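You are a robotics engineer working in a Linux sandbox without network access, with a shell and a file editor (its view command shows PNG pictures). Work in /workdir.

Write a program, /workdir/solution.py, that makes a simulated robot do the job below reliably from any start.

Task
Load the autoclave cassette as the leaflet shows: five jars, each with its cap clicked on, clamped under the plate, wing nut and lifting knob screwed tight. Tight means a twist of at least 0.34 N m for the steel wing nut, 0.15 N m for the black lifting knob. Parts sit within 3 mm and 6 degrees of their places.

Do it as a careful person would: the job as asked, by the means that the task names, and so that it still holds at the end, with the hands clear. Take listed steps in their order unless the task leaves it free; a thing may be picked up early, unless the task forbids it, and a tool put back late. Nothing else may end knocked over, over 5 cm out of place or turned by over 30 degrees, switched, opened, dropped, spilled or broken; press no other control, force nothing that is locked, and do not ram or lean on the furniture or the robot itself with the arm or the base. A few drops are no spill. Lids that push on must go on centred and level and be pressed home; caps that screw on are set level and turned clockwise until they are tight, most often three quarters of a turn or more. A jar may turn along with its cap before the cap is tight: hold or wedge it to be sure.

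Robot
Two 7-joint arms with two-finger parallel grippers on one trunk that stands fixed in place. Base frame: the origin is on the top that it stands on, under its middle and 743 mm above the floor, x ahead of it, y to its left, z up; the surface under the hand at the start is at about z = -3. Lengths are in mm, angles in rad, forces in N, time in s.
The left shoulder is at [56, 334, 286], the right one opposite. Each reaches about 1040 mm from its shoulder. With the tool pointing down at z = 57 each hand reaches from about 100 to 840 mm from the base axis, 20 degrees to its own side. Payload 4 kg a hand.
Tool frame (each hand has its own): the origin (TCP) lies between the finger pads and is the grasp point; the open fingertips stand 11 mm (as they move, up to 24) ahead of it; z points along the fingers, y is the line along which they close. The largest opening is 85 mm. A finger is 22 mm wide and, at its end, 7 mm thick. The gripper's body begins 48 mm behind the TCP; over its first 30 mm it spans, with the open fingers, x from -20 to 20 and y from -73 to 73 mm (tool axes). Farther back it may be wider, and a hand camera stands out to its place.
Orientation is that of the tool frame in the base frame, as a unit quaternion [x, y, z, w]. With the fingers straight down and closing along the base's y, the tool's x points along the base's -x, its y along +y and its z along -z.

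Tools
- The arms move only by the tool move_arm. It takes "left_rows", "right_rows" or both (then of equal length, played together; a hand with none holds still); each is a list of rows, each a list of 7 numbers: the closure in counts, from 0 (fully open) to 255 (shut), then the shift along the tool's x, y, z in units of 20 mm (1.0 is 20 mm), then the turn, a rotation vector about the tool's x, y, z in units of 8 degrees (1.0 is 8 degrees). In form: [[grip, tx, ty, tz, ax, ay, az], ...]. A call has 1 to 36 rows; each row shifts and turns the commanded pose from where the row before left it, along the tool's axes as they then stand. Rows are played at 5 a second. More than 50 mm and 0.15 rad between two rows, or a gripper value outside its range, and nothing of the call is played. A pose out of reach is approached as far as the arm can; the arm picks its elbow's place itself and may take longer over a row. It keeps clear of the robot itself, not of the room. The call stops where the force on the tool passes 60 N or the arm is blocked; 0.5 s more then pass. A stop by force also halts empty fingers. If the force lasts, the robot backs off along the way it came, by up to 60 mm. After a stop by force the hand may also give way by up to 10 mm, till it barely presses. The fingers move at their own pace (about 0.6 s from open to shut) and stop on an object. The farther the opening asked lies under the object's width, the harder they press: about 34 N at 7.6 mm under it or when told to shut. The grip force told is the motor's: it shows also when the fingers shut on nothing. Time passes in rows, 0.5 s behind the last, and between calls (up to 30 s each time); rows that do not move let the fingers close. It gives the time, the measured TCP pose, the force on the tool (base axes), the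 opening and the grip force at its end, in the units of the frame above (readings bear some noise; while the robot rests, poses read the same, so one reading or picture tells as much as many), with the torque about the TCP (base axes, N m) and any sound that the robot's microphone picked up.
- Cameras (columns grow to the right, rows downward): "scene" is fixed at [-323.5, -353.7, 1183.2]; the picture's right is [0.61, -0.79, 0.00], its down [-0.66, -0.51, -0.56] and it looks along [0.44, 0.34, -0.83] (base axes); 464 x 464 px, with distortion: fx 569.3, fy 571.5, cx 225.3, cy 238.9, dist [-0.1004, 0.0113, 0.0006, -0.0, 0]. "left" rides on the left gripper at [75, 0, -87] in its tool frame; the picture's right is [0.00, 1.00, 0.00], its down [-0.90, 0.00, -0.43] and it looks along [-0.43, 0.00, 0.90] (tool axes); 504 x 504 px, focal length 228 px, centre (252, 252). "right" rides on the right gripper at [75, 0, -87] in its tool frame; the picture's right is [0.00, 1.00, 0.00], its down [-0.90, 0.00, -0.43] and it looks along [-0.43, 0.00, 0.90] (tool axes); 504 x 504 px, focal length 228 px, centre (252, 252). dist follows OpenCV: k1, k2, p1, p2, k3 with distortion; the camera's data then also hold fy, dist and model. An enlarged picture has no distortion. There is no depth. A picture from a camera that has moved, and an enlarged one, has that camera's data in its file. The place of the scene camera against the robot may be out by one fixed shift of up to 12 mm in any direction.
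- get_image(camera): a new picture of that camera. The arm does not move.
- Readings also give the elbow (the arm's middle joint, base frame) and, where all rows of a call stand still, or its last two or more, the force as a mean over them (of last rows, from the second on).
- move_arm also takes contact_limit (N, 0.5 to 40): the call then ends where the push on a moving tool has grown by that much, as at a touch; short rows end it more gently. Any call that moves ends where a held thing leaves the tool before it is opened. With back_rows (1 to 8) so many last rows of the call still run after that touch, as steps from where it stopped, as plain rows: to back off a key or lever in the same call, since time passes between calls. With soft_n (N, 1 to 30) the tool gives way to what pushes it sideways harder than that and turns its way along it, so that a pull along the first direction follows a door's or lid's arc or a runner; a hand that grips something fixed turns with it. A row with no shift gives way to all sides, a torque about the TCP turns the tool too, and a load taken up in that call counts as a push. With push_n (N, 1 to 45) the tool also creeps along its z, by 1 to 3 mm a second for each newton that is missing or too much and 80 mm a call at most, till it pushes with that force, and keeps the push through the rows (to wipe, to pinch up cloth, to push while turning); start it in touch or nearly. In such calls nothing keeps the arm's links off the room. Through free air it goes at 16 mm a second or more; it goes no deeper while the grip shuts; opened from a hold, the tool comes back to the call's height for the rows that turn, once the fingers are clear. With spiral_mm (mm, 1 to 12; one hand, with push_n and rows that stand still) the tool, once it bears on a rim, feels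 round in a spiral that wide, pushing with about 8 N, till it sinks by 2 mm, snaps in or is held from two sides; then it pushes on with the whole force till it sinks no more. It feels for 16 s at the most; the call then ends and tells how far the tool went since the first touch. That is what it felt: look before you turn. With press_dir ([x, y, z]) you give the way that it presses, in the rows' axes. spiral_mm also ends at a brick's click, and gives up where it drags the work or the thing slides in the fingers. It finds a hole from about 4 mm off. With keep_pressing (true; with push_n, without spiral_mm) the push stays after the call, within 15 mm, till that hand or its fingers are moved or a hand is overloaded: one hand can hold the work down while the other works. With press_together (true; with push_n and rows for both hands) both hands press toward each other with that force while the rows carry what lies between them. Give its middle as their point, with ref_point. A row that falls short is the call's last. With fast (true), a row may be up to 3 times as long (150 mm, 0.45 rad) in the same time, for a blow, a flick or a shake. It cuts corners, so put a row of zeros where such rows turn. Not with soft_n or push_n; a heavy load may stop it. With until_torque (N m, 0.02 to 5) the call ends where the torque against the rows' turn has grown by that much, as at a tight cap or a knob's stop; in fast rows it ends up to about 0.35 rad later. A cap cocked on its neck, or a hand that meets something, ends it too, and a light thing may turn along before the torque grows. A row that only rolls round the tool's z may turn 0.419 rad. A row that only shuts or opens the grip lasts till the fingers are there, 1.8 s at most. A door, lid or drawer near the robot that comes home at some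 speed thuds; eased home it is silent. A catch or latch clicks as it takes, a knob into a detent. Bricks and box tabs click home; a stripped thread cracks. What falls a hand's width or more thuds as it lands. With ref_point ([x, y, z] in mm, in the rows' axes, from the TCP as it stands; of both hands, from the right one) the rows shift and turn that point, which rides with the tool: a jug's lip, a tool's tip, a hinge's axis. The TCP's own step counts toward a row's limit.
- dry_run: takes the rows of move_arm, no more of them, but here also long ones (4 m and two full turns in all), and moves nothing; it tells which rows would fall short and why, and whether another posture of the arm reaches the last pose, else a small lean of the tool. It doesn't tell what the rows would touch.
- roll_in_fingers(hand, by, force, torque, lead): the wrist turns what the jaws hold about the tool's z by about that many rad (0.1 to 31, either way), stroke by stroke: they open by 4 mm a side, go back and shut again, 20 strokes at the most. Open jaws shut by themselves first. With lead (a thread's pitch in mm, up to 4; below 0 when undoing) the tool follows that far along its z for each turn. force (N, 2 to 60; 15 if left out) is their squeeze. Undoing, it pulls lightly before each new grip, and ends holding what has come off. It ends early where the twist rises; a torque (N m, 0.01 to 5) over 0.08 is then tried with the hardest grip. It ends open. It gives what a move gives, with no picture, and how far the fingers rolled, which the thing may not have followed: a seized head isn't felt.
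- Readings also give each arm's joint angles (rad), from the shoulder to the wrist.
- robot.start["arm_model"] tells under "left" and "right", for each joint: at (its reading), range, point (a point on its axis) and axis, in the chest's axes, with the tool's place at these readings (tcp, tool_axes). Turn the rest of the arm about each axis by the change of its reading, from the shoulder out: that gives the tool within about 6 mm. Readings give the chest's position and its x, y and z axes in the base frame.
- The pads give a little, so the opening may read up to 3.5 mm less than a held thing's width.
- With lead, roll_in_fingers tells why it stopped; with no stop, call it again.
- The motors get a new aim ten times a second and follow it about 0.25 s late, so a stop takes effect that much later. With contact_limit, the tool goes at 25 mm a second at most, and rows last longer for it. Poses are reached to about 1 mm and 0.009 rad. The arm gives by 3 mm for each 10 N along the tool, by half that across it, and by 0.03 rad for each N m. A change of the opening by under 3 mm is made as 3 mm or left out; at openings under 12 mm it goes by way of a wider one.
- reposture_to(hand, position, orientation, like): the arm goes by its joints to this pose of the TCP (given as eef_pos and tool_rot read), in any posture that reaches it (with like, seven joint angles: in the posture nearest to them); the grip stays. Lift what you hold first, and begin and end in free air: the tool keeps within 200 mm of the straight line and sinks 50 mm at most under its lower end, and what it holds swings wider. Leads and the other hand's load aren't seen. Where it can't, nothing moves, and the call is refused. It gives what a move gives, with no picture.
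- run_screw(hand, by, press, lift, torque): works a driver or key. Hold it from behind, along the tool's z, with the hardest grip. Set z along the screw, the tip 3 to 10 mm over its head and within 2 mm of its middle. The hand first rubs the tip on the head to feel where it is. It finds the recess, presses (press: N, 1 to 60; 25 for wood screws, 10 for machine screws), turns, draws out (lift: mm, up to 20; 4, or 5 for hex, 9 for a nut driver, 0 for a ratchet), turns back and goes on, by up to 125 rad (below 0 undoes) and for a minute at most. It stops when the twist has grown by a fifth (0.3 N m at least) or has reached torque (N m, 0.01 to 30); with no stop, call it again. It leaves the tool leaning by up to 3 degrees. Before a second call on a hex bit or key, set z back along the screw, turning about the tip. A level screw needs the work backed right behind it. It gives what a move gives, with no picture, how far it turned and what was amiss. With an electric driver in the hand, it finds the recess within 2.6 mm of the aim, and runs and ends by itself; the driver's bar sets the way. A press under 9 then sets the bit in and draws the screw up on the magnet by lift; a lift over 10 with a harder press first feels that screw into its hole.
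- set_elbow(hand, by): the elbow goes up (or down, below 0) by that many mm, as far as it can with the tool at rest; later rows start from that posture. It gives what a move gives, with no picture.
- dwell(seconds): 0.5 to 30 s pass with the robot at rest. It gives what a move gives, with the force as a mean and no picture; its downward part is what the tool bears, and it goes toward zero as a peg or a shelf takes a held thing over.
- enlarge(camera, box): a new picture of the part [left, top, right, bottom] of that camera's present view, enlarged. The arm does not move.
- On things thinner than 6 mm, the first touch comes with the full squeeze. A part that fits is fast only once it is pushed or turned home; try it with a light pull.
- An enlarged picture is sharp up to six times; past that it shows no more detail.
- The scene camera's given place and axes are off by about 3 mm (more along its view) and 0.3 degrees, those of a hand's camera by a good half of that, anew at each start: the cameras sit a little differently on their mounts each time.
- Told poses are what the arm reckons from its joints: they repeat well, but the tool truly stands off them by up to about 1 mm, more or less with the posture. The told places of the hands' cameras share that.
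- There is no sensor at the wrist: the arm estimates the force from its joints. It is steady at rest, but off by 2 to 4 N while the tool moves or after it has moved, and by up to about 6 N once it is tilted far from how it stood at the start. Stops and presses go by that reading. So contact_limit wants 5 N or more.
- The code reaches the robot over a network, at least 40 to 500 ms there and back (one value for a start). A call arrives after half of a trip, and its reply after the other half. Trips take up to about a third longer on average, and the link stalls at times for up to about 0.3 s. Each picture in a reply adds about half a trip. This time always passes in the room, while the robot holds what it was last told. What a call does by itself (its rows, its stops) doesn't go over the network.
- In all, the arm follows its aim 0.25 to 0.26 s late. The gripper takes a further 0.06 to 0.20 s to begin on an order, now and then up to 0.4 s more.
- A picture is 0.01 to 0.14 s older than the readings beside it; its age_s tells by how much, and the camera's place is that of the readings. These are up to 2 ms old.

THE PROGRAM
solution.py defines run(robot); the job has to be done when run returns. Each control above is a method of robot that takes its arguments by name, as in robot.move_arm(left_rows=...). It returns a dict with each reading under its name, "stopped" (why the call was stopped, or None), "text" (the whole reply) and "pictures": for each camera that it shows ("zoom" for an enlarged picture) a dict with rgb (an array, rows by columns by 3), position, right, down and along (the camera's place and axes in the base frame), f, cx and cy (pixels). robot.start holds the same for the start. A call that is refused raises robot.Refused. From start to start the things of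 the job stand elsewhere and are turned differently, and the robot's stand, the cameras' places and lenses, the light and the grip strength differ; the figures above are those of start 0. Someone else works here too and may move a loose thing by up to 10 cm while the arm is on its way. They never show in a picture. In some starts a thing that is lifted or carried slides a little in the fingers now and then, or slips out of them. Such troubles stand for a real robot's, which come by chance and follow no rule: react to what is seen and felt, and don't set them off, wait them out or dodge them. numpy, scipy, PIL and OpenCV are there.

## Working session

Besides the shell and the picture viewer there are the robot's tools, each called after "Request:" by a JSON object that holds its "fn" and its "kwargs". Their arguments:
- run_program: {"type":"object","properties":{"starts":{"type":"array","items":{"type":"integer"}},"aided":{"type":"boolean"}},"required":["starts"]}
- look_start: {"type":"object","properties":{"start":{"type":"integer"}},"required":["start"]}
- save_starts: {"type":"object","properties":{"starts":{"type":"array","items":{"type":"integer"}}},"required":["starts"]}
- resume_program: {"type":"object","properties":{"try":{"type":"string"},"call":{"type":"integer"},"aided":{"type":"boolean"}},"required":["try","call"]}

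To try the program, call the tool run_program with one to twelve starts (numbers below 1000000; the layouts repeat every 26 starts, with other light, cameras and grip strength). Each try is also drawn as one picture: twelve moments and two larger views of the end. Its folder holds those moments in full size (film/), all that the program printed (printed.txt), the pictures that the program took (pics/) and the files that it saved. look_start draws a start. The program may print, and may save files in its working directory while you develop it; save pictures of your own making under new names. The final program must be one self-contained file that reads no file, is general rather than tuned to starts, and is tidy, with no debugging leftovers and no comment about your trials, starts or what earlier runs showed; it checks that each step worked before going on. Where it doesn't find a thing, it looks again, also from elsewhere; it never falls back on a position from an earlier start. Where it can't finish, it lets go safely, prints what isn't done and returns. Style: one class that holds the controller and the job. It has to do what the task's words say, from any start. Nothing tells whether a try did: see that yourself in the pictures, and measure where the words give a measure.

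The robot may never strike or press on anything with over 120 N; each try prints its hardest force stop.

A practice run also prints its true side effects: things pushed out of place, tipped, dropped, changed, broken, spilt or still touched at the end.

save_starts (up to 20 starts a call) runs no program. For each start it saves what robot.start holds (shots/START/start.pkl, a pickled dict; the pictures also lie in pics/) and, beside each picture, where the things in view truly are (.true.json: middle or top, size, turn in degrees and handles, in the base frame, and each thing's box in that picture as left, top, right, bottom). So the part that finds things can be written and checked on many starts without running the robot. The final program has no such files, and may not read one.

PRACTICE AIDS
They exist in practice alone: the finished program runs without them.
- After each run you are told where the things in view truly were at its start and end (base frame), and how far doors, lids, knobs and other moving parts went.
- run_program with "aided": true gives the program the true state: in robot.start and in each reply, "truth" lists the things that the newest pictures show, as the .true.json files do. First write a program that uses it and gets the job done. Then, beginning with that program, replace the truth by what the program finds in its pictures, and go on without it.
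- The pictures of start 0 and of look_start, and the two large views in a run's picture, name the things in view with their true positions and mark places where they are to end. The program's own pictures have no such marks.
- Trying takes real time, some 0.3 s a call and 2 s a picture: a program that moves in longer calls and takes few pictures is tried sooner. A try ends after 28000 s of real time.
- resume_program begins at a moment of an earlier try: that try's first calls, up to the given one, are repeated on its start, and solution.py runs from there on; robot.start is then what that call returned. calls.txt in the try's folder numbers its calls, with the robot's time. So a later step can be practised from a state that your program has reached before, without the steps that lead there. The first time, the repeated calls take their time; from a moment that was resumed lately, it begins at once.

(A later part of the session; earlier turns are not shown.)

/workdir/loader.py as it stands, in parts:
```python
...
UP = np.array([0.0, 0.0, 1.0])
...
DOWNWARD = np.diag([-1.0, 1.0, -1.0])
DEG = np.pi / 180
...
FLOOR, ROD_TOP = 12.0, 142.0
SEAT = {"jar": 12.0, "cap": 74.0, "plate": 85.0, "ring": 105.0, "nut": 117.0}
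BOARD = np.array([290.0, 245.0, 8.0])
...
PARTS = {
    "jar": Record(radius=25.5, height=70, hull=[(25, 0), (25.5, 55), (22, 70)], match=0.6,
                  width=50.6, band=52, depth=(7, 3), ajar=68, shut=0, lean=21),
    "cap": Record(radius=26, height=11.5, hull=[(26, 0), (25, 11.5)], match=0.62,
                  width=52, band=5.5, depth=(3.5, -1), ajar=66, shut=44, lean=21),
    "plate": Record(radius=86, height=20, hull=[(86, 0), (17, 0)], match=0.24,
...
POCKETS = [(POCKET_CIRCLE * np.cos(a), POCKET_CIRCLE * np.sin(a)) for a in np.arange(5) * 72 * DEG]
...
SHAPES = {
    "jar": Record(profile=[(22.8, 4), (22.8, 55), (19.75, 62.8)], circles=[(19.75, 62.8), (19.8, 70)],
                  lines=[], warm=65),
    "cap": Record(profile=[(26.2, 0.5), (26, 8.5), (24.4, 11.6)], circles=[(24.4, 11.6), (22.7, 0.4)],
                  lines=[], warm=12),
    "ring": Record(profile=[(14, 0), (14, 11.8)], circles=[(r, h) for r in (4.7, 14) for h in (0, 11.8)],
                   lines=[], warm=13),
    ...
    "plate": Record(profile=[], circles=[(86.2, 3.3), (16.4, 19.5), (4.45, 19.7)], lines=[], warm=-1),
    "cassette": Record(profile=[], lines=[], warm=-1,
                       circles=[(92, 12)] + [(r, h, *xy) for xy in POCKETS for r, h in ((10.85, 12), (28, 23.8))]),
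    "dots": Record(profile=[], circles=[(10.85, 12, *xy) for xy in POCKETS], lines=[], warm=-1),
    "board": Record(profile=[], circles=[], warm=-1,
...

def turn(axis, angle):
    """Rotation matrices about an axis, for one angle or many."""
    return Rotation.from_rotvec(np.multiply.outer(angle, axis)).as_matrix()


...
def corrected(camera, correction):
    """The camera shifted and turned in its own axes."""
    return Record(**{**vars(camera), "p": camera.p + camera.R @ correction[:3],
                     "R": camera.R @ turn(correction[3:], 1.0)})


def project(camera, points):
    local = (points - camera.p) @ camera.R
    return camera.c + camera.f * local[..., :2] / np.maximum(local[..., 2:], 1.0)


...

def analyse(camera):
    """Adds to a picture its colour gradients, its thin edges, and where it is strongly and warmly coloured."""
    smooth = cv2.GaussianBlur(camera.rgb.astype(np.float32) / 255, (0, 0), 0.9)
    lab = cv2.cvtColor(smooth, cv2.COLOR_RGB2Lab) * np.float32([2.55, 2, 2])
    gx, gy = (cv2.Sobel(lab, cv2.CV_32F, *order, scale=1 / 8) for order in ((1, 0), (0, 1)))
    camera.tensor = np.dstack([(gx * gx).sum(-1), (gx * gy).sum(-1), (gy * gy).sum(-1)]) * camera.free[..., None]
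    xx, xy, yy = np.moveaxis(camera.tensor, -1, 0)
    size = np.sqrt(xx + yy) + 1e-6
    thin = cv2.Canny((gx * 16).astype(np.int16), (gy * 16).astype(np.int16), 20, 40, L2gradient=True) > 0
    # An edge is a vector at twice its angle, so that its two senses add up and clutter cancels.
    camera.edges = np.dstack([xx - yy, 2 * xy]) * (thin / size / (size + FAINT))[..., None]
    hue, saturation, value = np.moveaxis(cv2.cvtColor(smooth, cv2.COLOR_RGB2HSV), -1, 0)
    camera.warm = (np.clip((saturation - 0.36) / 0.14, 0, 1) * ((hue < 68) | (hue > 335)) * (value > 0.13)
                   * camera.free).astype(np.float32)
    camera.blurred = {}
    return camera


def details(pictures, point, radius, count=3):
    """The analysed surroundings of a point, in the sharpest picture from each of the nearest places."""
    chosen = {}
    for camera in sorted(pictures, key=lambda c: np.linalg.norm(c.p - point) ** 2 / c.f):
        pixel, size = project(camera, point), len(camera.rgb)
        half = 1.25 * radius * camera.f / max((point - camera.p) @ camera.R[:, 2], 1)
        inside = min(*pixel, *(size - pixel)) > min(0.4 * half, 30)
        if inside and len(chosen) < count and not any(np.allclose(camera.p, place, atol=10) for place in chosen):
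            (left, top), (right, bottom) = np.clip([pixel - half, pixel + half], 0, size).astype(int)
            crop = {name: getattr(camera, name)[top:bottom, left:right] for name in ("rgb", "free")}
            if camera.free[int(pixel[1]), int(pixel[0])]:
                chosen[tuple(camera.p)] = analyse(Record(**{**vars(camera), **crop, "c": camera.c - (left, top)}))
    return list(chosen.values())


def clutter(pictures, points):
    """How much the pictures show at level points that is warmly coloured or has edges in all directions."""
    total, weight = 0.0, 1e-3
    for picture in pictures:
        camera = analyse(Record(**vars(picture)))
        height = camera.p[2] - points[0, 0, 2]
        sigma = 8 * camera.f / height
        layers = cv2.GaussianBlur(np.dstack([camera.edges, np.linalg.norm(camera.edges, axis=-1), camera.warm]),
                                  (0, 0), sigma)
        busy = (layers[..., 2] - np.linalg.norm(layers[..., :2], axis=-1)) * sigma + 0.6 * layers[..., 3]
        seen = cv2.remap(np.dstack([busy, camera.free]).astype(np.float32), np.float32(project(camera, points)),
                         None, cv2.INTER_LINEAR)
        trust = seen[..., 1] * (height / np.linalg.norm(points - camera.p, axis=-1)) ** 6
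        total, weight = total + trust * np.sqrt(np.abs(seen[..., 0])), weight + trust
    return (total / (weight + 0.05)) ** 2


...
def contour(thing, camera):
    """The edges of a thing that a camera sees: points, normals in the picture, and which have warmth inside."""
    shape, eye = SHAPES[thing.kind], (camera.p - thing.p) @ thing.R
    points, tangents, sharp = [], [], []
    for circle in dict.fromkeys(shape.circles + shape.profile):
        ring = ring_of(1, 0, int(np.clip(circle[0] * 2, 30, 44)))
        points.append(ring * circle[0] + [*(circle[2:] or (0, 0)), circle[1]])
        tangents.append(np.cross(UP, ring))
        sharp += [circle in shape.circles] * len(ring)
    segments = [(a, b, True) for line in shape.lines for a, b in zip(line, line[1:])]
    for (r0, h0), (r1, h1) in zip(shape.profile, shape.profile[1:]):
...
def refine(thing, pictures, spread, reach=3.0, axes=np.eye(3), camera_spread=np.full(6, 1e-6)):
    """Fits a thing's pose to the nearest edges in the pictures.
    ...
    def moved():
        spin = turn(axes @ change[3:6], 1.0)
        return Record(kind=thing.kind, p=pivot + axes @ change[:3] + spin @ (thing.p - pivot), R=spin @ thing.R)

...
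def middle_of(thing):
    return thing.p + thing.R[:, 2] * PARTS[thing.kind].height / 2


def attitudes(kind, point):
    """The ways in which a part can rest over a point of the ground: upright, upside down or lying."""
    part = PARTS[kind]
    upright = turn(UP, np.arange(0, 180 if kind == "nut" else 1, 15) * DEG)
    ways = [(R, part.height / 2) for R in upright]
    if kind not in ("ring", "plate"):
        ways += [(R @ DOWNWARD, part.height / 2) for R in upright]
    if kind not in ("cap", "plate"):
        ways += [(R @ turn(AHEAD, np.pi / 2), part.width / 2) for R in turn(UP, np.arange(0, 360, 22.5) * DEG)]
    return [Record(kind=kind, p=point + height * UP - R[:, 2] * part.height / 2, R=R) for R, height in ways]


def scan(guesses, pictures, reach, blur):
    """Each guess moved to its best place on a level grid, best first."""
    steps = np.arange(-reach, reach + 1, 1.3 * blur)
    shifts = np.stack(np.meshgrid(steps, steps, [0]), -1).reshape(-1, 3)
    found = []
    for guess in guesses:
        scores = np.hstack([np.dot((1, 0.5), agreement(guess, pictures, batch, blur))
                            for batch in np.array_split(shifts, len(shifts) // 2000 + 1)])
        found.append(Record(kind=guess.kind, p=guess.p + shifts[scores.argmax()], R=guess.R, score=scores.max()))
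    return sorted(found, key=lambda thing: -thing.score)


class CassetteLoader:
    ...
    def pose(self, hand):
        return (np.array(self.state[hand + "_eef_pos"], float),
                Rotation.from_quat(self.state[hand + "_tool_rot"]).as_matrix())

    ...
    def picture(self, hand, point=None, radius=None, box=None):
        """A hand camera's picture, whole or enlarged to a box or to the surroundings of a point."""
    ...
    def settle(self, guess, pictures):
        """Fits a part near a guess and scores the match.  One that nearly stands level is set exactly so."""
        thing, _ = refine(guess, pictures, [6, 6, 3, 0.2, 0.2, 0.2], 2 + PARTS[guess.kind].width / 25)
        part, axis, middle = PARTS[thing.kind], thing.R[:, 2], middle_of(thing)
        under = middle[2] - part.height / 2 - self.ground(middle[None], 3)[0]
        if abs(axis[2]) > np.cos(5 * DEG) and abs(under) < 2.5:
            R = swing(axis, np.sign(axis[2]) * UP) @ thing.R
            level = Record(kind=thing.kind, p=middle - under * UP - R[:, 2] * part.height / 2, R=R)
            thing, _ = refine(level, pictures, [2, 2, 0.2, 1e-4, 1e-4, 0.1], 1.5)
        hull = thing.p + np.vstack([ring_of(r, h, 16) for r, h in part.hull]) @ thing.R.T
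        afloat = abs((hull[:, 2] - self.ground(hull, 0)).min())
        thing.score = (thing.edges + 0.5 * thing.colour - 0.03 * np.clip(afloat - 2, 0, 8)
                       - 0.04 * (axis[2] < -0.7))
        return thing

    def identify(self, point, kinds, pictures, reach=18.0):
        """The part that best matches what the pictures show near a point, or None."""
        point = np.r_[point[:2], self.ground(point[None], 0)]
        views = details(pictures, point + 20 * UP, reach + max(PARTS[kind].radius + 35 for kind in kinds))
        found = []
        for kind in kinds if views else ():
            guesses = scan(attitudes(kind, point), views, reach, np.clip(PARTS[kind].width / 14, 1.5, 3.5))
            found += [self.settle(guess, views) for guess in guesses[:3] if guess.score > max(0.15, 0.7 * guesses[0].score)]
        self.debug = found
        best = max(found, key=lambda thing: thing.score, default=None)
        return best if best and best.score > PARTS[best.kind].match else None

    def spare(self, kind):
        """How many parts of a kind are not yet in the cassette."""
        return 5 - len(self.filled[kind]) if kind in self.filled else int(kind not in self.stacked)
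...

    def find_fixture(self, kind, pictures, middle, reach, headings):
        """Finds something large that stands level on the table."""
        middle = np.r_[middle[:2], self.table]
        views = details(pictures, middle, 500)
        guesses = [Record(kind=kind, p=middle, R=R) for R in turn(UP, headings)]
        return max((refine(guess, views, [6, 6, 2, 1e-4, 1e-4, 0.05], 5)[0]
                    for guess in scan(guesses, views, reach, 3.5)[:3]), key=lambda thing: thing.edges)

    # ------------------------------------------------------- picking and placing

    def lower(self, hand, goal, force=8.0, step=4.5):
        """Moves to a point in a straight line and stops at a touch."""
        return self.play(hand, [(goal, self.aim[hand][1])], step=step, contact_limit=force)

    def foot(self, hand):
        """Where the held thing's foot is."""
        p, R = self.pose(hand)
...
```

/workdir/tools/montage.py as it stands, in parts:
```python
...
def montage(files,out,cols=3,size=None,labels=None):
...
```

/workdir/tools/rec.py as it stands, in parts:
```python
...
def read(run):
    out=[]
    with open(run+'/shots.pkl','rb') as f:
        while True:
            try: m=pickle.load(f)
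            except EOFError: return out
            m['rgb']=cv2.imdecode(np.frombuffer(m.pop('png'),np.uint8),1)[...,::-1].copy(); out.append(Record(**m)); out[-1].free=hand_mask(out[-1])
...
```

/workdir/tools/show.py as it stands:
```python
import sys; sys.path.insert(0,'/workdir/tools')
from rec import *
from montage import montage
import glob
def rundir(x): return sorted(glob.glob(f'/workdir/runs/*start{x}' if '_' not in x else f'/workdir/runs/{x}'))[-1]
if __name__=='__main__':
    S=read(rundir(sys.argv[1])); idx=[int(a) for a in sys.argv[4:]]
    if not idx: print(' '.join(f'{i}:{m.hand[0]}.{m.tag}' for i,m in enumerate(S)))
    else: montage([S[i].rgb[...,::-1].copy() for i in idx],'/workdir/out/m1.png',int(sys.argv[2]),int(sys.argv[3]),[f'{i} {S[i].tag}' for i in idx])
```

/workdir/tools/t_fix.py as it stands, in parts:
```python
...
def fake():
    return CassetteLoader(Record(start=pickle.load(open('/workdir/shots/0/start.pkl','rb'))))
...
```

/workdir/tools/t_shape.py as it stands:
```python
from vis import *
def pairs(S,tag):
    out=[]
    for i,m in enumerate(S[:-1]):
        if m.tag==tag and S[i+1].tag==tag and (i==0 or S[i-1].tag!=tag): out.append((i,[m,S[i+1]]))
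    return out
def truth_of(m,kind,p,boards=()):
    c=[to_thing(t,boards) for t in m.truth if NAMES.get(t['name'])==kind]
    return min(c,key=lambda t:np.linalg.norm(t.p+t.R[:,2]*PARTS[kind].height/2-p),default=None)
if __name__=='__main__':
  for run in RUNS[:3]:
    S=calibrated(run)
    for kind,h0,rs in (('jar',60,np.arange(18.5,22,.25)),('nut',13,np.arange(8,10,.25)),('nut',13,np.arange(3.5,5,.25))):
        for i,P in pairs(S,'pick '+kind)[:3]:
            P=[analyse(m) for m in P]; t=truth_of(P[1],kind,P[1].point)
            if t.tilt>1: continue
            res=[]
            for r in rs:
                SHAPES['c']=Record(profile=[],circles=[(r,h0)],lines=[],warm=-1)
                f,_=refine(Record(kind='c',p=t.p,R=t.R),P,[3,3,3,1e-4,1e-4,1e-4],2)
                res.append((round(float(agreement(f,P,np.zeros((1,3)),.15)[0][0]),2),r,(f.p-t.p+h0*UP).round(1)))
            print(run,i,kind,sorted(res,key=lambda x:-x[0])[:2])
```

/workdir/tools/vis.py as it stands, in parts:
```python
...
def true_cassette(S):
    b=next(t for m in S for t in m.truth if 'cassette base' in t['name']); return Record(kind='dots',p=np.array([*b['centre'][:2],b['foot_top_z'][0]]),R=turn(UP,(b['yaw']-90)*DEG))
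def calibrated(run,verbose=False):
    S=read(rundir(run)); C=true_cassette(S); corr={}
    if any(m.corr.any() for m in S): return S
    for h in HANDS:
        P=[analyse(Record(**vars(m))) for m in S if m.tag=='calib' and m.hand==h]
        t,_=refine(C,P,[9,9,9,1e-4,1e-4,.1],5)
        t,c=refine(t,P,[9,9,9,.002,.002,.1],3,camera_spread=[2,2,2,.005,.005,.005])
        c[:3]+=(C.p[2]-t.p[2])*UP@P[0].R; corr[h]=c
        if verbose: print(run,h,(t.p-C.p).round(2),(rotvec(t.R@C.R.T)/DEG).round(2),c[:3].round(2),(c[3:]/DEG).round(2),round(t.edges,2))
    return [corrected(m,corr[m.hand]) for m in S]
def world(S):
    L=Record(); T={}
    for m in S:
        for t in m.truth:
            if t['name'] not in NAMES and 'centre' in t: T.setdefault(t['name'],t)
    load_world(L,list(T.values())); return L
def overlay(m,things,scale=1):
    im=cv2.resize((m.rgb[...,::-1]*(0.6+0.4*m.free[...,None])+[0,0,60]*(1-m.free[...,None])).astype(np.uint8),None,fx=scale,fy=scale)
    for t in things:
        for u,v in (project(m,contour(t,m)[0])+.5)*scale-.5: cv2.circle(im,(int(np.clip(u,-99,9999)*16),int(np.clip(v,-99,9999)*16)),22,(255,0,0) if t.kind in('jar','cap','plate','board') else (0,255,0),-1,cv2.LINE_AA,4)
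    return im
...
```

```bash
cd /workdir/tools && cat > /tmp/t.py <<'EOF'
import sys; sys.path.insert(0,'/workdir/tools')
from t_fix import *
S=read(rundir('021_start38')); C=true_cassette(S); P=[m for m in S if m.tag=='calib']
for m in P:
    b=[t for t in m.truth if 'base' in t['name']][0]; f=scan([C],[analyse(m)],15,2)[0]; f,_=refine(f,[m],[9,9,.01,1e-4,1e-4,.1],3); print(m.hand,m.t,b['centre'],b['yaw'],(f.p-C.p).round(1),round(f.edges,2),m.tool[0])
montage([overlay(m,[C]) for m in P],'/workdir/out/m1.png',4,300)
EOF
python3 /tmp/t.py; grep -n "calib" ../runs/021_start38/moves.txt | head -0; sed -n 1,6p ../runs/021_start38/log.txt; sed -n 1,6p ../runs/021_start38/stops.txt
```

```text
right 26.4 [359.0, 136.0, 68.0] -91.0 [ 1.8 -0.9  0. ] 0.8 [359.  135.7 181.6]
right 28.8 [359.0, 136.0, 68.0] -91.0 [ 2.3 -1.   0. ] 0.87 [358.8 136.3 297.4]
right 35.1 [359.0, 136.0, 68.0] -91.0 [-1.8  2.4  0. ] 0.88 [359.2 136.2 297. ]
right 37.6 [359.0, 136.0, 68.0] -91.0 [-1.4  1.9  0. ] 0.7 [359.3 135.9 182. ]
left 65.5 [359.0, 136.0, 68.0] -91.0 [ 3.2 -0.5  0. ] 0.91 [358.9 136.1 182.4]
left 67.8 [359.0, 136.0, 68.0] -91.0 [ 3.  -0.4  0. ] 0.91 [358.7 135.9 297.8]
left 74.0 [359.0, 136.0, 68.0] -91.0 [-4.   3.5  0. ] 0.91 [358.9 135.8 297.4]
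left 76.4 [359.0, 136.0, 68.0] -91.0 [-3.5  3.   0. ] 0.91 [359.6 135.8 181.7]
touch right 141.37
touch left 141.37
['j', 'j', 'j', 'j', 'j', 'p', 'r', 'c', 'c', 'c', 'c', 'c', 'n', 'k'] 1 False
t100 pick jar [381. 462.   5.] left ('D', 50.8, 87.1)
t113 released jar [299.9 137.4  12.9] true-mine [ 0.1 -0.4 -0.9] 0
t130 pick jar [406. 573.  -3.] left ('D', 50.0, 87.3)
  t43 r ['lower', 'calib', 'survey'] [359.0, 136.3, 163.2] [-0.2, 0.6, 1.1] stopped in row 16 (right hand)  
  t82 l ['lower', 'calib', 'survey'] [359.2, 136.1, 163.2] [0.9, 0.4, 0.8] stopped in row 16 (left hand):  
  t110 l ['lower', 'sink', 'seat_jar'] [299.9, 137.4, 76.9] [0.7, 0.0, -0.5] stopped in row 8 (left hand):   
  t141 l ['lower', 'sink', 'seat_jar'] [340.0, 78.0, 89.6] [0.5, 0.7, -2.4] stopped in row 8 (left hand):   
  t166 l ['follow', 'travel', 'search'] [460.4, 330.5, 330.2] [0.3, -0.1, -0.4]  thud, thud 
  t196 l ['lower', 'sink', 'seat_jar'] [340.0, 78.6, 74.7] [1.2, 0.9, -1.6] stopped in row 8 (left hand):   
```

View /workdir/out/m1.png

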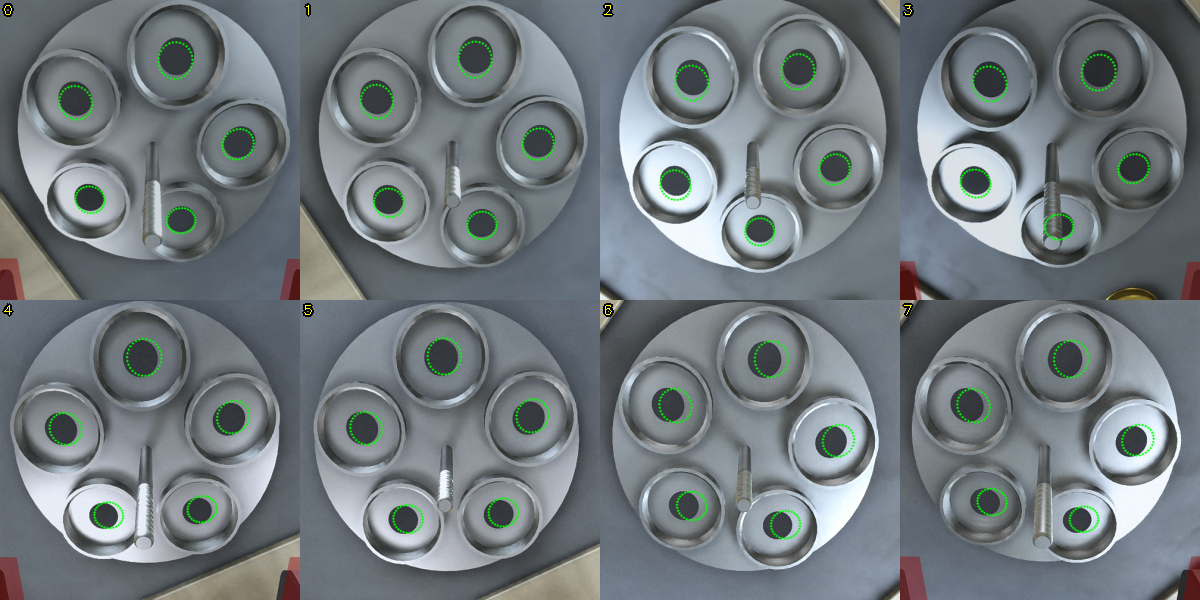

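```bash
cd /workdir && cp loader.py /tmp/loader_v1.py
python3 - <<'EOF'
s=open('loader.py').read()
def rep(a,b,n=1):
    global s
    assert s.count(a)>=1,a
    s=s.replace(a,b)
rep('''def turn(axis, angle):''','''def changed(record, **fields):
    return Record(**{**vars(record), **fields})


def turn(axis, angle):''')
rep('''    return Record(**{**vars(camera), "p": camera.p + camera.R @ correction[:3],
                     "R": camera.R @ turn(correction[3:], 1.0)})''','''    return changed(camera, p=camera.p + camera.R @ correction[:3], R=camera.R @ turn(correction[3:], 1.0))''')
rep('analyse(Record(**{**vars(camera), **crop, "c": camera.c - (left, top)}))','analyse(changed(camera, **crop, c=camera.c - (left, top)))')
rep('analyse(Record(**vars(picture)))','analyse(picture)')
rep('''def analyse(camera):
    """Adds to a picture its colour gradients, its thin edges, and where it is strongly and warmly coloured."""
''','''def analyse(picture):
    """The picture with its colour gradients, its thin edges, and where it is strongly and warmly coloured."""
    camera = changed(picture, blurred={})
''')
rep('''    camera.blurred = {}
''','')
rep('shape, eye = SHAPES[thing.kind], (camera','shape, eye = SHAPES.get(thing.kind) or thing.shape, (camera')
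rep('return Record(kind=thing.kind, p=pivot + axes','return changed(thing, p=pivot + axes')
rep('found.append(Record(kind=guess.kind, p=guess.p + shifts[scores.argmax()], R=guess.R, score=scores.max()))','found.append(changed(guess, p=guess.p + shifts[scores.argmax()], score=scores.max()))')
rep('def scan(guesses, pictures, reach, blur):\n    """Each guess moved to its best place on a level grid, best first."""','def scan(guesses, pictures, reach, blur, axes=np.eye(3)):\n    """Each guess moved to its best place on a grid along the first two axes, best first."""')
rep('''    steps = np.arange(-reach, reach + 1, 1.3 * blur)
    shifts = np.stack(np.meshgrid(steps, steps, [0]), -1).reshape(-1, 3)''','''    steps = np.linspace(-reach, reach, 2 * int(reach / (1.3 * blur) + 0.7) + 1)
    shifts = np.stack(np.meshgrid(steps, steps), -1).reshape(-1, 2) @ axes[:, :2].T''')
rep('''    "cassette": Record(profile=[], lines=[], warm=-1,
                       circles=[(92, 12)] + [(r, h, *xy) for xy in POCKETS for r, h in ((10.85, 12), (28, 23.8))]),
''','')
rep('"ring": 105.0, "nut": 117.0}','"ring": 105.0, "nut": 117.0, "knob": 142.0}')
a=s.index('    def find_fixture(self'); b=s.index('    # ------------------------------------------------------- picking')
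s=s[:a]+'''    def find_fixture(self, guess, pictures, reach, turns):
        """Finds something large that stands level on the table, near a guess and turned from it by some degrees."""
        views = details(pictures, guess.p, 500)
        guesses = scan([changed(guess, R=R @ guess.R) for R in turn(UP, np.array(turns) * DEG)], views, reach, 3.5)
        return max((refine(guess, views, [6, 6, 2, 1e-4, 1e-4, 0.05], 5)[0] for guess in guesses[:3] if views),
                   key=lambda thing: thing.edges, default=changed(guess, edges=0.0))

    def as_loaded(self):
        """The cassette with the circles that can be seen from above on what has been put in."""
        if self.stacked:
            circles = [(86.2, 88.5), (3.2, ROD_TOP), (16.4, 104.7)] + [(14, 117)] * ("ring" in self.stacked)
        else:
            circles = [(92, FLOOR)]
            for index, place in enumerate(POCKETS):
                circles += [(*circle, *place) for circle in (
                    [(24.4, 85.3), (26, 82.3)] if index in self.filled["cap"] else
                    [(19.75, 74.8), (19.8, 82)] if index in self.filled["jar"] else [(10.85, FLOOR), (28, 23.8)])]
        return changed(self.cassette, kind="cassette", shape=Record(profile=[], circles=circles, lines=[], warm=-1))

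    def measure_held(self, hand):
        """Finds how the held part has slid and tipped between the pads."""
        held, part, (p, R) = self.held[hand], PARTS[self.held[hand].kind], self.pose(hand)
        guess = changed(held, p=p + R @ held.p, R=R @ held.R)
        views = [analyse(self.picture(hand, guess.p + guess.R[:, 2] * part.band, min(part.radius, 30) + 22))]
        guesses = [guess] + scan([guess], views, 11, 1.0, R[:, ::-2] * [1, 0.25])
        fits = [refine(guess, views, [0.8, 0.25, 2, 0.005, 0.05, 0.005], 2.0, R)[0] for guess in guesses]
        best = fits[int(fits[1].edges > fits[0].edges + 0.03)]
        self.debug = fits
        if best.edges > 0.2:
            held.p, held.R = (best.p - p) @ R, R.T @ best.R

'''+s[b:]
open('loader.py','w').write(s)
s=open('tools/vis.py').read()
rep('''        t,_=refine(C,P,[9,9,9,1e-4,1e-4,.1],5)
        t,c=refine(t,P,[9,9,9,.002,.002,.1],3,''','''        F=[refine(scan([C],[m],12,2)[0],[m],[4,4,4,1e-4,1e-4,.05],3)[0] for m in P]; t=changed(F[0],p=np.mean([f.p for f in F],0))
        t,c=refine(t,P,[9,9,9,.002,.002,.1],6,''')
rep("C=true_cassette(S); corr={}","C=true_cassette(S); corr={}")
open('tools/vis.py','w').write(s)
EOF
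cd tools && cat > t_close.py <<'EOF'
from t_fix import *
tilt=lambda t: round(np.degrees(np.arccos(np.clip(t.R[2,2],-1,1))))
what=sys.argv[1]; v=lambda a: ','.join('%.1f'%x for x in a)
for run in sys.argv[2:]:
    S=calibrated(run,what=='pick'); W=world(S); L=fake(); L.table=W.table; L.cassette=W.cassette; L.boards=W.boards; out=[]
    for i,m in enumerate(S):
        if not m.tag.startswith(what): continue
        kind=m.tag.split()[1]
        if what=='pick':
            P=[m] if S[i-1].tag!=m.tag else S[i-1:i+1]; t=truth_of(m,kind,m.point,W.boards); f=L.identify(m.point+[3,-3,0],[kind],P)
            e=f and t and np.linalg.norm(middle_of(f)-middle_of(t)); rival=f and max([g.score for g in L.debug if abs(tilt(g)-tilt(f))>60 or g.R[:,2]@f.R[:,2]<0]+[0])
            out.append('%s%.2f'%(kind[0],f.score) if f and t and e<1.6 and abs(tilt(f)-t.tilt)<4 and rival<f.score-.08 else '\n  [%d/%d %s true%s got %s]'%(i,len(P),kind,t and t.tilt,f and '%d s%.2f rival%.2f err%.1f'%(tilt(f),f.score,rival,e or -1)))
        if what=='held':
            p,R=m.tool; L.held[m.hand]=h=Record(**m.held); L.pose=lambda hand:m.tool; L.picture=lambda *a:m; b=changed(h); L.measure_held(m.hand)
            t=truth_of(m,kind,p); f=changed(h,p=p+R@h.p,R=R@h.R)
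            out.append('\n  %d %s e%.2f/%.2f moved %s err %s tilt %d/%s'%(i,kind,*[x.edges for x in L.debug],v(middle_of(h)-middle_of(b)),t and v((middle_of(f)-middle_of(t))@R),tilt(f),t and t.tilt))
        if what=='cassette':
            L.filled,L.stacked=m.filled,m.stacked; L.cassette=c=Record(**m.cassette); V=[analyse(m)]
            f,_=refine(scan([L.as_loaded()],V,4,1.)[0],V,[1.5,1.5,.3,1e-4,1e-4,.02],2)
            g,_=refine(scan([changed(L.as_loaded(),p=c.p+[9,7,0])],V,4,1.)[0],V,[1.5,1.5,.3,1e-4,1e-4,.02],2)
            out.append('%s %.2f/%.2f %s;'%(kind[0],f.edges,g.edges,v((f.p-c.p)[:2])))
    print(run,*out)
EOF
python3 t_close.py pick 021_start33 021_start38 & python3 t_close.py pick 021_start43 019_start28 021_start30 > /tmp/o; wait; cat /tmp/o
```

```text
021_start33 left [ 0.26  0.83 -2.3 ] [ 0.02 -0.01 -0.3 ] [-0.95  1.61 -1.52] [-0.04 -0.12 -0.03] 0.93
021_start33 right [ 0.38 -0.07 -0.51] [ 0.04 -0.02 -0.54] [ 0.7   0.51 -0.31] [-0.1   0.01 -0.02] 0.97
021_start33 
  [27/1 jar true0 got 0 s1.33 rival1.27 err0.9] j1.25 
  [32/1 jar true0 got 0 s1.32 rival1.26 err0.5] j1.23 j1.32 j1.26 
  [42/1 jar true0 got 0 s1.24 rival1.18 err1.3] 
  [43/2 jar true0 got 0 s1.12 rival1.09 err1.3] 
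  [47/1 jar true0 got 5 s1.20 rival1.01 err11.0] 
  [48/2 jar true0 got 1 s0.85 rival0.70 err2.9] 
  [53/1 jar true0 got 9 s0.90 rival0.89 err4.3] 
  [54/2 jar true0 got 1 s1.02 rival0.78 err1.7] j1.34 j1.28 
  [65/1 jar true91 got 100 s0.88 rival0.63 err6.3] 
  [66/2 jar true91 got 90 s0.84 rival0.54 err4.3] 
  [69/1 jar true180 got 179 s1.02 rival0.47 err3.4] 
  [74/1 jar true180 got 180 s0.83 rival0.76 err3.7] 
  [75/2 jar true180 got 180 s0.89 rival0.62 err3.7] 
  [78/1 jar true90 got 95 s0.85 rival0.72 err5.9] 
  [83/1 jar true90 got 94 s0.83 rival0.70 err4.9] 
  [84/2 jar true90 got 91 s0.98 rival0.81 err2.2] 
  [87/1 jar true90 got 96 s0.97 rival0.66 err4.5] 
  [88/2 jar true90 got 91 s1.03 rival0.43 err4.5] j1.33 j1.25 c1.29 c1.37 c1.20 c1.25 c1.33 c1.38 c1.14 c1.21 
  [117/1 cap true0 got 0 s1.32 rival0.70 err1.8] 
  [118/2 cap true0 got 0 s1.40 rival0.89 err1.8] c1.24 c1.35 p0.59 p0.58 r0.91 r0.95 n0.59 n0.65 k0.84 k1.00 k1.10 k0.98 
  [149/1 knob true180 got None] k1.16 k1.18 k0.82 k1.20 
  [164/1 knob true180 got 180 s1.11 rival0.00 err1.6] k1.19 k1.00 
  [169/2 knob true90 got 90 s1.07 rival0.70 err1.7] k0.76 k0.85
021_start38 left [-0.67  0.8   0.52] [ 0.02  0.01 -0.61] [ 3.16 -0.31  0.59] [ 0.03  0.15 -0.05] 0.97
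021_start38 right [-0.03  0.28  2.62] [ 0.02  0.04 -0.37] [-0.35  0.63  3.22] [-0.18 -0.    0.02] 0.95
021_start38 
  [27/1 jar true0 got 0 s1.32 rival1.30 err0.7] 
  [28/2 jar true0 got 0 s1.25 rival1.17 err0.6] 
  [32/1 jar true0 got 0 s1.29 rival1.28 err0.5] 
  [33/2 jar true0 got 0 s1.22 rival1.14 err0.4] 
  [40/1 jar true0 got 0 s1.33 rival1.30 err0.7] j1.27 
  [45/1 jar true0 got None] 
  [50/1 jar true0 got 0 s1.30 rival1.29 err0.3] 
  [51/2 jar true0 got 0 s1.20 rival1.15 err0.4] 
  [55/1 jar true0 got 0 s1.33 rival1.29 err0.4] j1.25
021_start43 left [-0.37  0.15  1.41] [ 0.01  0.   -0.38] [0.96 0.79 1.94] [-0.11 -0.17 -0.12] 0.97
021_start43 right [-0.35  0.17 -0.67] [ 0.04 -0.   -0.22] [-0.16 -0.2  -0.94] [ 0.08 -0.05 -0.02] 0.91
021_start43 j1.33 j1.20 j1.32 j1.20 j1.33 j1.22 j1.32 j1.18 
  [47/1 jar true0 got 180 s1.06 rival1.05 err1.1] j1.22 c1.32 c1.38 c1.32 c1.40 
  [62/1 cap true11 got 9 s1.26 rival0.87 err1.7] 
  [63/2 cap true11 got 15 s1.38 rival0.98 err0.6] 
  [67/1 cap true15 got 175 s0.72 rival0.70 err7.7] 
  [68/2 cap true15 got 168 s0.94 rival0.69 err2.3] 
  [73/1 cap true13 got 8 s0.78 rival0.75 err3.1] 
  [74/2 cap true13 got 170 s0.93 rival0.71 err2.5] c1.30 c1.38 
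  [86/1 cap true180 got 175 s1.25 rival1.25 err0.8] c1.23 
  [90/1 cap true169 got 164 s1.20 rival0.72 err0.5] c1.26 
  [94/1 cap true168 got 168 s0.80 rival0.79 err4.5] 
  [95/2 cap true168 got 169 s1.07 rival0.83 err2.2] 
  [100/1 cap true168 got 163 s1.20 rival0.91 err1.8] c1.25
019_start28 left [ 0.08 -0.09 -0.59] [ 0.01  0.01 -0.42] [ 1.53  0.69 -0.36] [ 0.04 -0.   -0.05] 0.97
019_start28 right [ 0.57 -0.71 -0.7 ] [ 0.02 -0.   -0.22] [ 1.14 -1.8  -1.59] [ 0.09  0.07 -0.  ] 0.96
019_start28 j1.33 j1.23 j1.33 j1.19 j1.32 j1.20 j1.31 j1.17 j1.14 j1.15 c1.22 c1.32 c1.29 
  [56/2 cap true0 got 6 s1.34 rival0.81 err1.4] c1.28 
  [62/2 cap true0 got 6 s1.33 rival0.82 err1.3] c1.29 
  [68/2 cap true0 got 5 s1.34 rival0.81 err1.5] c1.25 
  [74/2 cap true0 got 6 s1.31 rival0.79 err1.3] c1.32 c1.38 c1.25 c1.30 c1.26 c1.31 c1.25 c1.29 c1.26 c1.29
021_start30 left [-0.04 -0.06  2.69] [-0.01  0.03 -0.81] [0.62 0.77 3.35] [-0.06  0.12  0.05] 0.96
021_start30 right [0.22 0.08 1.26] [ 0.02  0.02 -0.62] [1.36 0.6  1.84] [ 0.05 -0.07 -0.05] 0.97
021_start30 
  [27/1 jar true0 got 0 s1.33 rival1.26 err0.8] j1.25 
  [32/1 jar true0 got 0 s1.33 rival1.28 err0.3] j1.23 j1.34 j1.29 j1.18 j1.22 j0.94 j1.03 j1.34 j1.30 c1.29 c1.33 c1.15 c1.24 c1.27 c1.33 c1.30 c1.29 
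  [76/1 cap true12 got 10 s1.22 rival0.75 err2.3] c1.32 
  [82/1 cap true13 got 10 s1.21 rival0.80 err2.4] c1.29 c1.28 c1.33 
  [91/1 plate true0 got 0 s0.80 rival0.00 err1.7] p0.79 r1.32 r1.39 n0.79 n0.79 
  [105/1 knob true90 got 90 s0.92 rival0.53 err1.7] k0.90 k0.83 k0.81
```

```bash
cd /workdir/tools && cat > t_view.py <<'EOF'
from t_fix import *
ims=[];lab=[]
for a in sys.argv[3:]:
    run,I=a.split(':'); S=calibrated(run); W=world(S); L=fake(); L.table=W.table; L.cassette=W.cassette; L.boards=W.boards
    for i in map(int,I.split(',')):
        m=S[i]; kind=m.tag.split()[1]
        if m.tag.startswith('held'):
            p,R=m.tool; L.held[m.hand]=h=Record(**m.held); L.pose=lambda hand:m.tool; L.picture=lambda *a:m; L.measure_held(m.hand); f=changed(h,p=p+R@h.p,R=R@h.R)
        else:
            P=[m] if S[i-1].tag!=m.tag else S[i-1:i+1]; f=L.identify(m.point,[kind],P)
        ims.append(overlay(m,[f] if f else [])); lab.append('%d %s'%(i,f and round(np.degrees(np.arccos(min(1,f.R[2,2]))))))
montage(ims,'/workdir/out/m1.png',int(sys.argv[1]),int(sys.argv[2]),lab)
EOF
python3 t_view.py 3 504 021_start43:68,87 019_start28:56,57 021_start33:88,75
```

```text
(no output)
```

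View /workdir/out/m1.png

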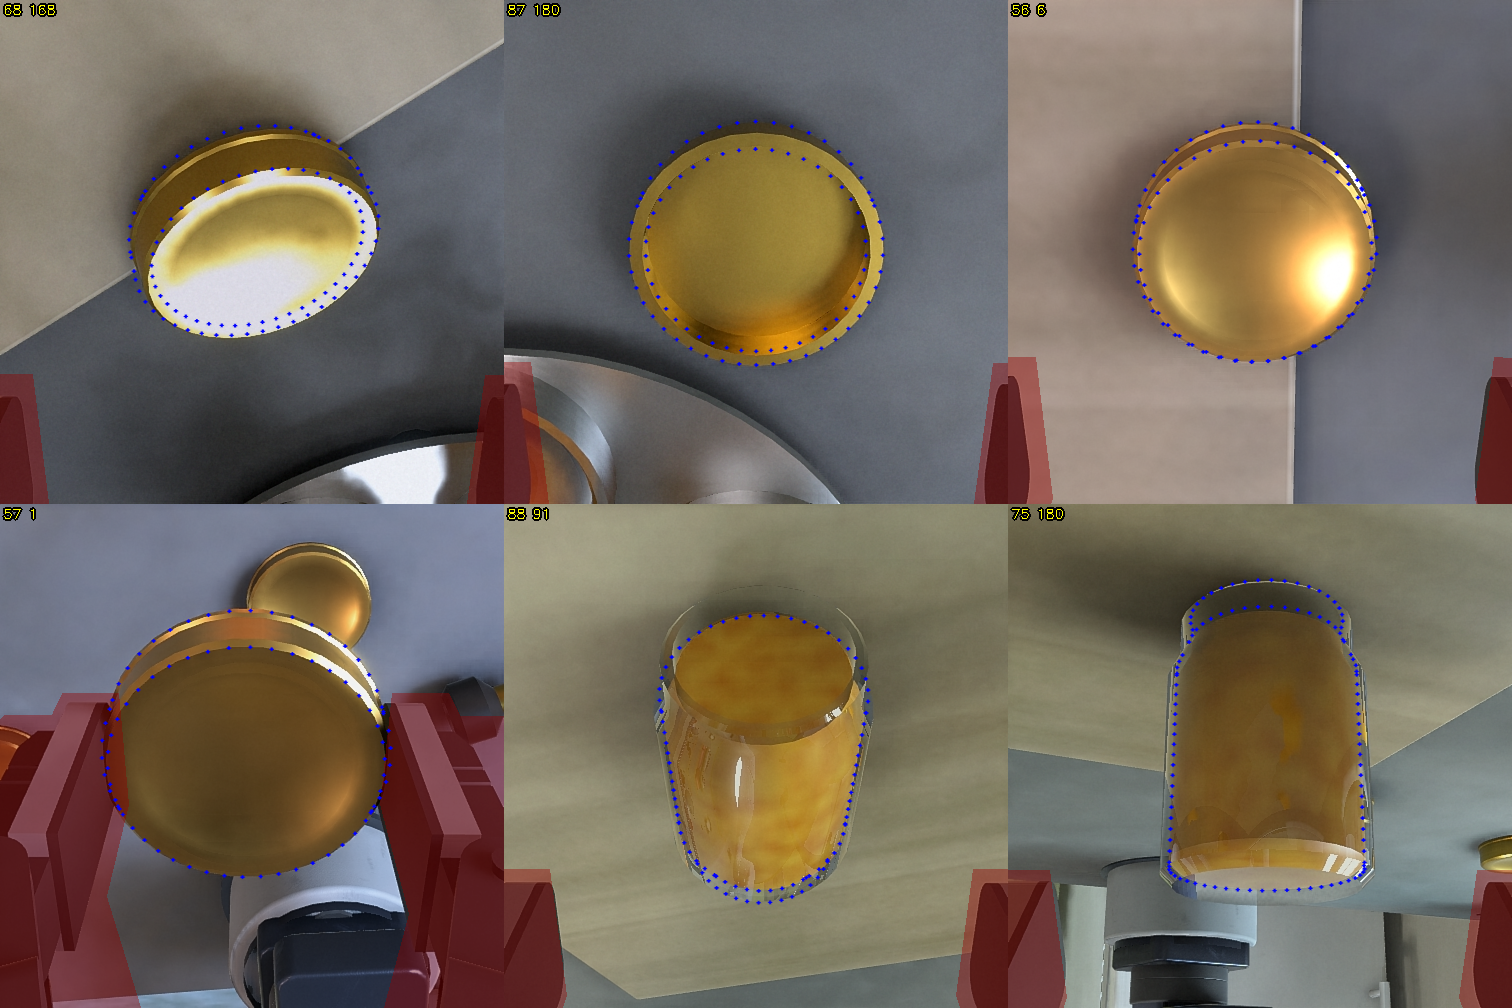

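```bash
cd /workdir/tools && cat > /tmp/t.py <<'EOF'
import sys; sys.path.insert(0,'/workdir/tools')
from t_fix import *
S=calibrated('021_start33'); W=world(S); L=fake(); L.table=W.table; L.cassette=W.cassette; L.boards=W.boards; ims=[]
for i,P in ((83,[83,84]),(84,[83,84]),(75,[74,75])):
    m=S[i]; f=L.identify(m.point,['jar'],[S[j] for j in P]); t=truth_of(m,'jar',m.point); print(((middle_of(f)-middle_of(t))@f.R).round(1)); f.p=f.p+f.R[:,2]*((middle_of(t)-middle_of(f))@f.R[:,2])
    eye=(m.p-f.p)@f.R; r,h=np.meshgrid(np.arange(-30,30,.125),np.arange(75,-5,-.125)); a=np.arctan2(eye[1],eye[0])+np.sign(r)*np.arccos(abs(r)/np.hypot(*eye[:2]))
    im=cv2.remap(m.rgb[...,::-1].copy(),np.float32(project(m,f.p+np.dstack([abs(r)*np.cos(a),abs(r)*np.sin(a),h])@f.R.T)),None,cv2.INTER_CUBIC)
    for x in (-25,-20,20,25):
        for y in range(0,71,5): cv2.circle(im,((x+30)*8,(75-y)*8),1,(255,0,0),-1)
    ims.append(im)
S=read(rundir('021_start30')); T=read(rundir('021_start43'))
row=[cv2.resize(x[...,::-1],(480,360),interpolation=cv2.INTER_CUBIC) for x in (S[83].rgb[140:320,130:370],T[68].rgb[110:290,120:360],S[84].rgb[40:310,60:420])]
cv2.imwrite('/workdir/out/m1.png',np.vstack([np.hstack(ims),np.hstack(row)]))
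EOF
python3 /tmp/t.py
```

```text
[0.5 2.9 0.3]
[0.5 2.9 0.3]
[-2.7  2.4  0.2]
```

View /workdir/out/m1.png

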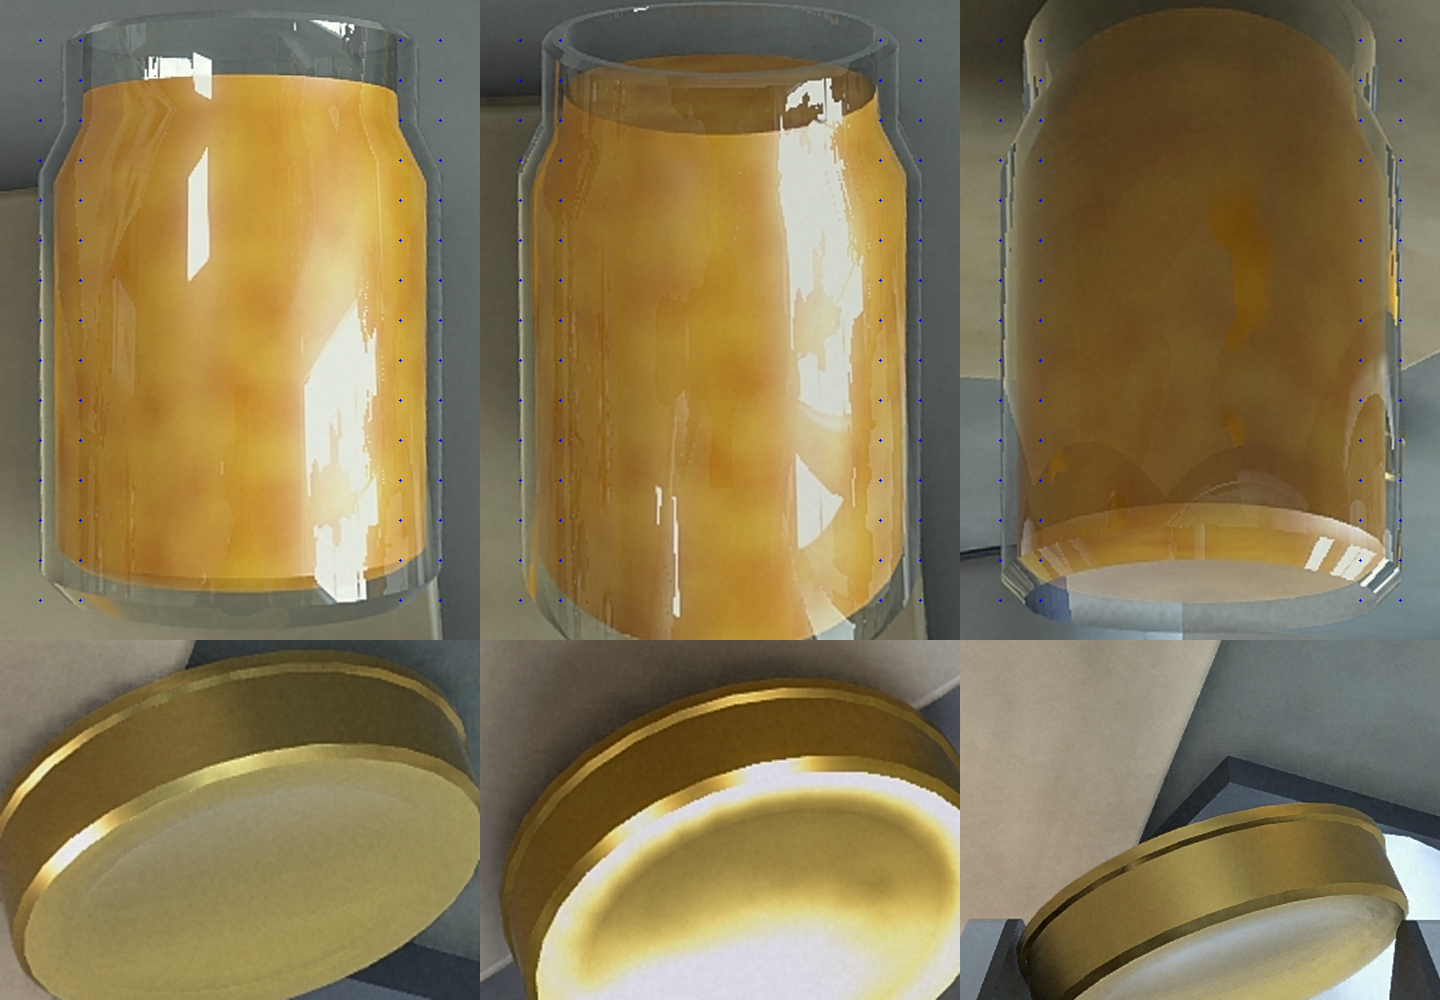

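```bash
cd /workdir && python3 - <<'EOF'
s=open('loader.py').read()
def rep(a,b):
    global s
    assert s.count(a)>=1,a
    s=s.replace(a,b)
a=s.index('    "jar": Record(profile'); b=s.index('    "ring": Record(profile')
s=s[:a]+'''    "jar": Record(profile=[(23.2, 5), (23.2, 53), (19.75, 59.5), (19.75, 62.8)], lines=[], warm=65,
                  circles=[(19.75, 62.8), (19.8, 70)]),
    "cap": Record(profile=[(26, 0), (26, 1.3), (25.3, 2), (25.3, 10.3), (24.3, 11.5)], lines=[], warm=12,
                  circles=[(24.3, 11.5), (25.3, 10.3), (22.7, 0), (26, 0)]),
'''+s[b:]
rep('hull=[(25, 0), (25.5, 55), (22, 70)]','hull=[(22, 0), (25, 4), (25, 54), (22, 70)]')
rep('''        self.debug = found
        best = max(found, key=lambda thing: thing.score, default=None)
''','''        self.debug = found
        best = max(found, key=lambda thing: thing.score, default=None)
        if best and best.kind in ("jar", "cap"):
            found.append(self.settle(changed(best, p=2 * middle_of(best) - best.p, R=best.R @ DOWNWARD), views))
            best = max(found, key=lambda thing: thing.score)
''')
rep('''    if kind not in ("ring", "plate"):
        ways''','''    if kind in ("jar", "cap", "knob"):
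        ways''')
rep("- 0.04 * (axis[2] < -0.7))","- 0.08 * (axis[2] < -0.7))")
rep("[(24.4, 85.3), (26, 82.3)]","[(24.3, 85.2), (25.3, 84)]")
open('loader.py','w').write(s)
EOF
cd tools; sed -i 's/e<1.6 and/e<2.5 and/; s/calibrated(run,what==.pick.)/calibrated(run)/' t_close.py; sed -i "s/out.append('%s%.2f'%(kind\[0\],f.score) if/out.append(kind[0] if/" t_close.py
python3 t_close.py pick 021_start33 021_start38 & python3 t_close.py pick 021_start43 019_start28 021_start30 > /tmp/o; wait; cat /tmp/o
```

```text
021_start33 j j j j j j j j 
  [47/1 jar true0 got 0 s1.21 rival0.87 err8.1] 
  [48/2 jar true0 got 2 s0.89 rival0.72 err3.8] 
  [53/1 jar true0 got 7 s0.94 rival0.84 err6.6] j j j 
  [65/1 jar true91 got 99 s0.88 rival0.74 err6.1] 
  [66/2 jar true91 got 90 s0.81 rival0.57 err4.3] j 
  [74/1 jar true180 got 180 s0.82 rival0.79 err2.0] j 
  [78/1 jar true90 got 94 s0.96 rival0.71 err3.5] 
  [83/1 jar true90 got 93 s0.98 rival0.64 err2.9] j j j j j c c c c c c c c c c c c p p r r n n k k k k 
  [149/1 knob true180 got None] k k k k k k k k k k
021_start38 j j 
  [32/1 jar true0 got 0 s1.29 rival1.23 err0.5] j j j 
  [45/1 jar true0 got None] j j j j
021_start43 j j j j j j j j 
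  [47/1 jar true0 got 0 s1.05 rival0.98 err1.1] j c c c c c c 
  [67/1 cap true15 got 9 s0.85 rival0.75 err3.6] 
  [68/2 cap true15 got 0 s0.69 rival0.68 err6.1] 
  [73/1 cap true13 got 9 s0.91 rival0.85 err1.9] 
  [74/2 cap true13 got 6 s0.77 rival0.75 err3.6] 
  [81/1 cap true0 got 5 s1.34 rival0.92 err1.6] c 
  [86/1 cap true180 got 170 s1.21 rival1.19 err1.6] c 
  [90/1 cap true169 got 173 s1.19 rival0.97 err1.7] c 
  [94/1 cap true168 got 7 s0.85 rival0.82 err4.9] 
  [95/2 cap true168 got 166 s0.95 rival0.81 err3.0] 
  [100/1 cap true168 got 173 s1.19 rival1.03 err0.8] c
019_start28 j j j j j j j j j j c c c c c c c c c c c c c c c c c c c c
021_start30 j j 
  [32/1 jar true0 got 0 s1.29 rival1.25 err0.4] j j j j j j j j j c c c c c c c c c c c c c c p p r r n n k k k k
```

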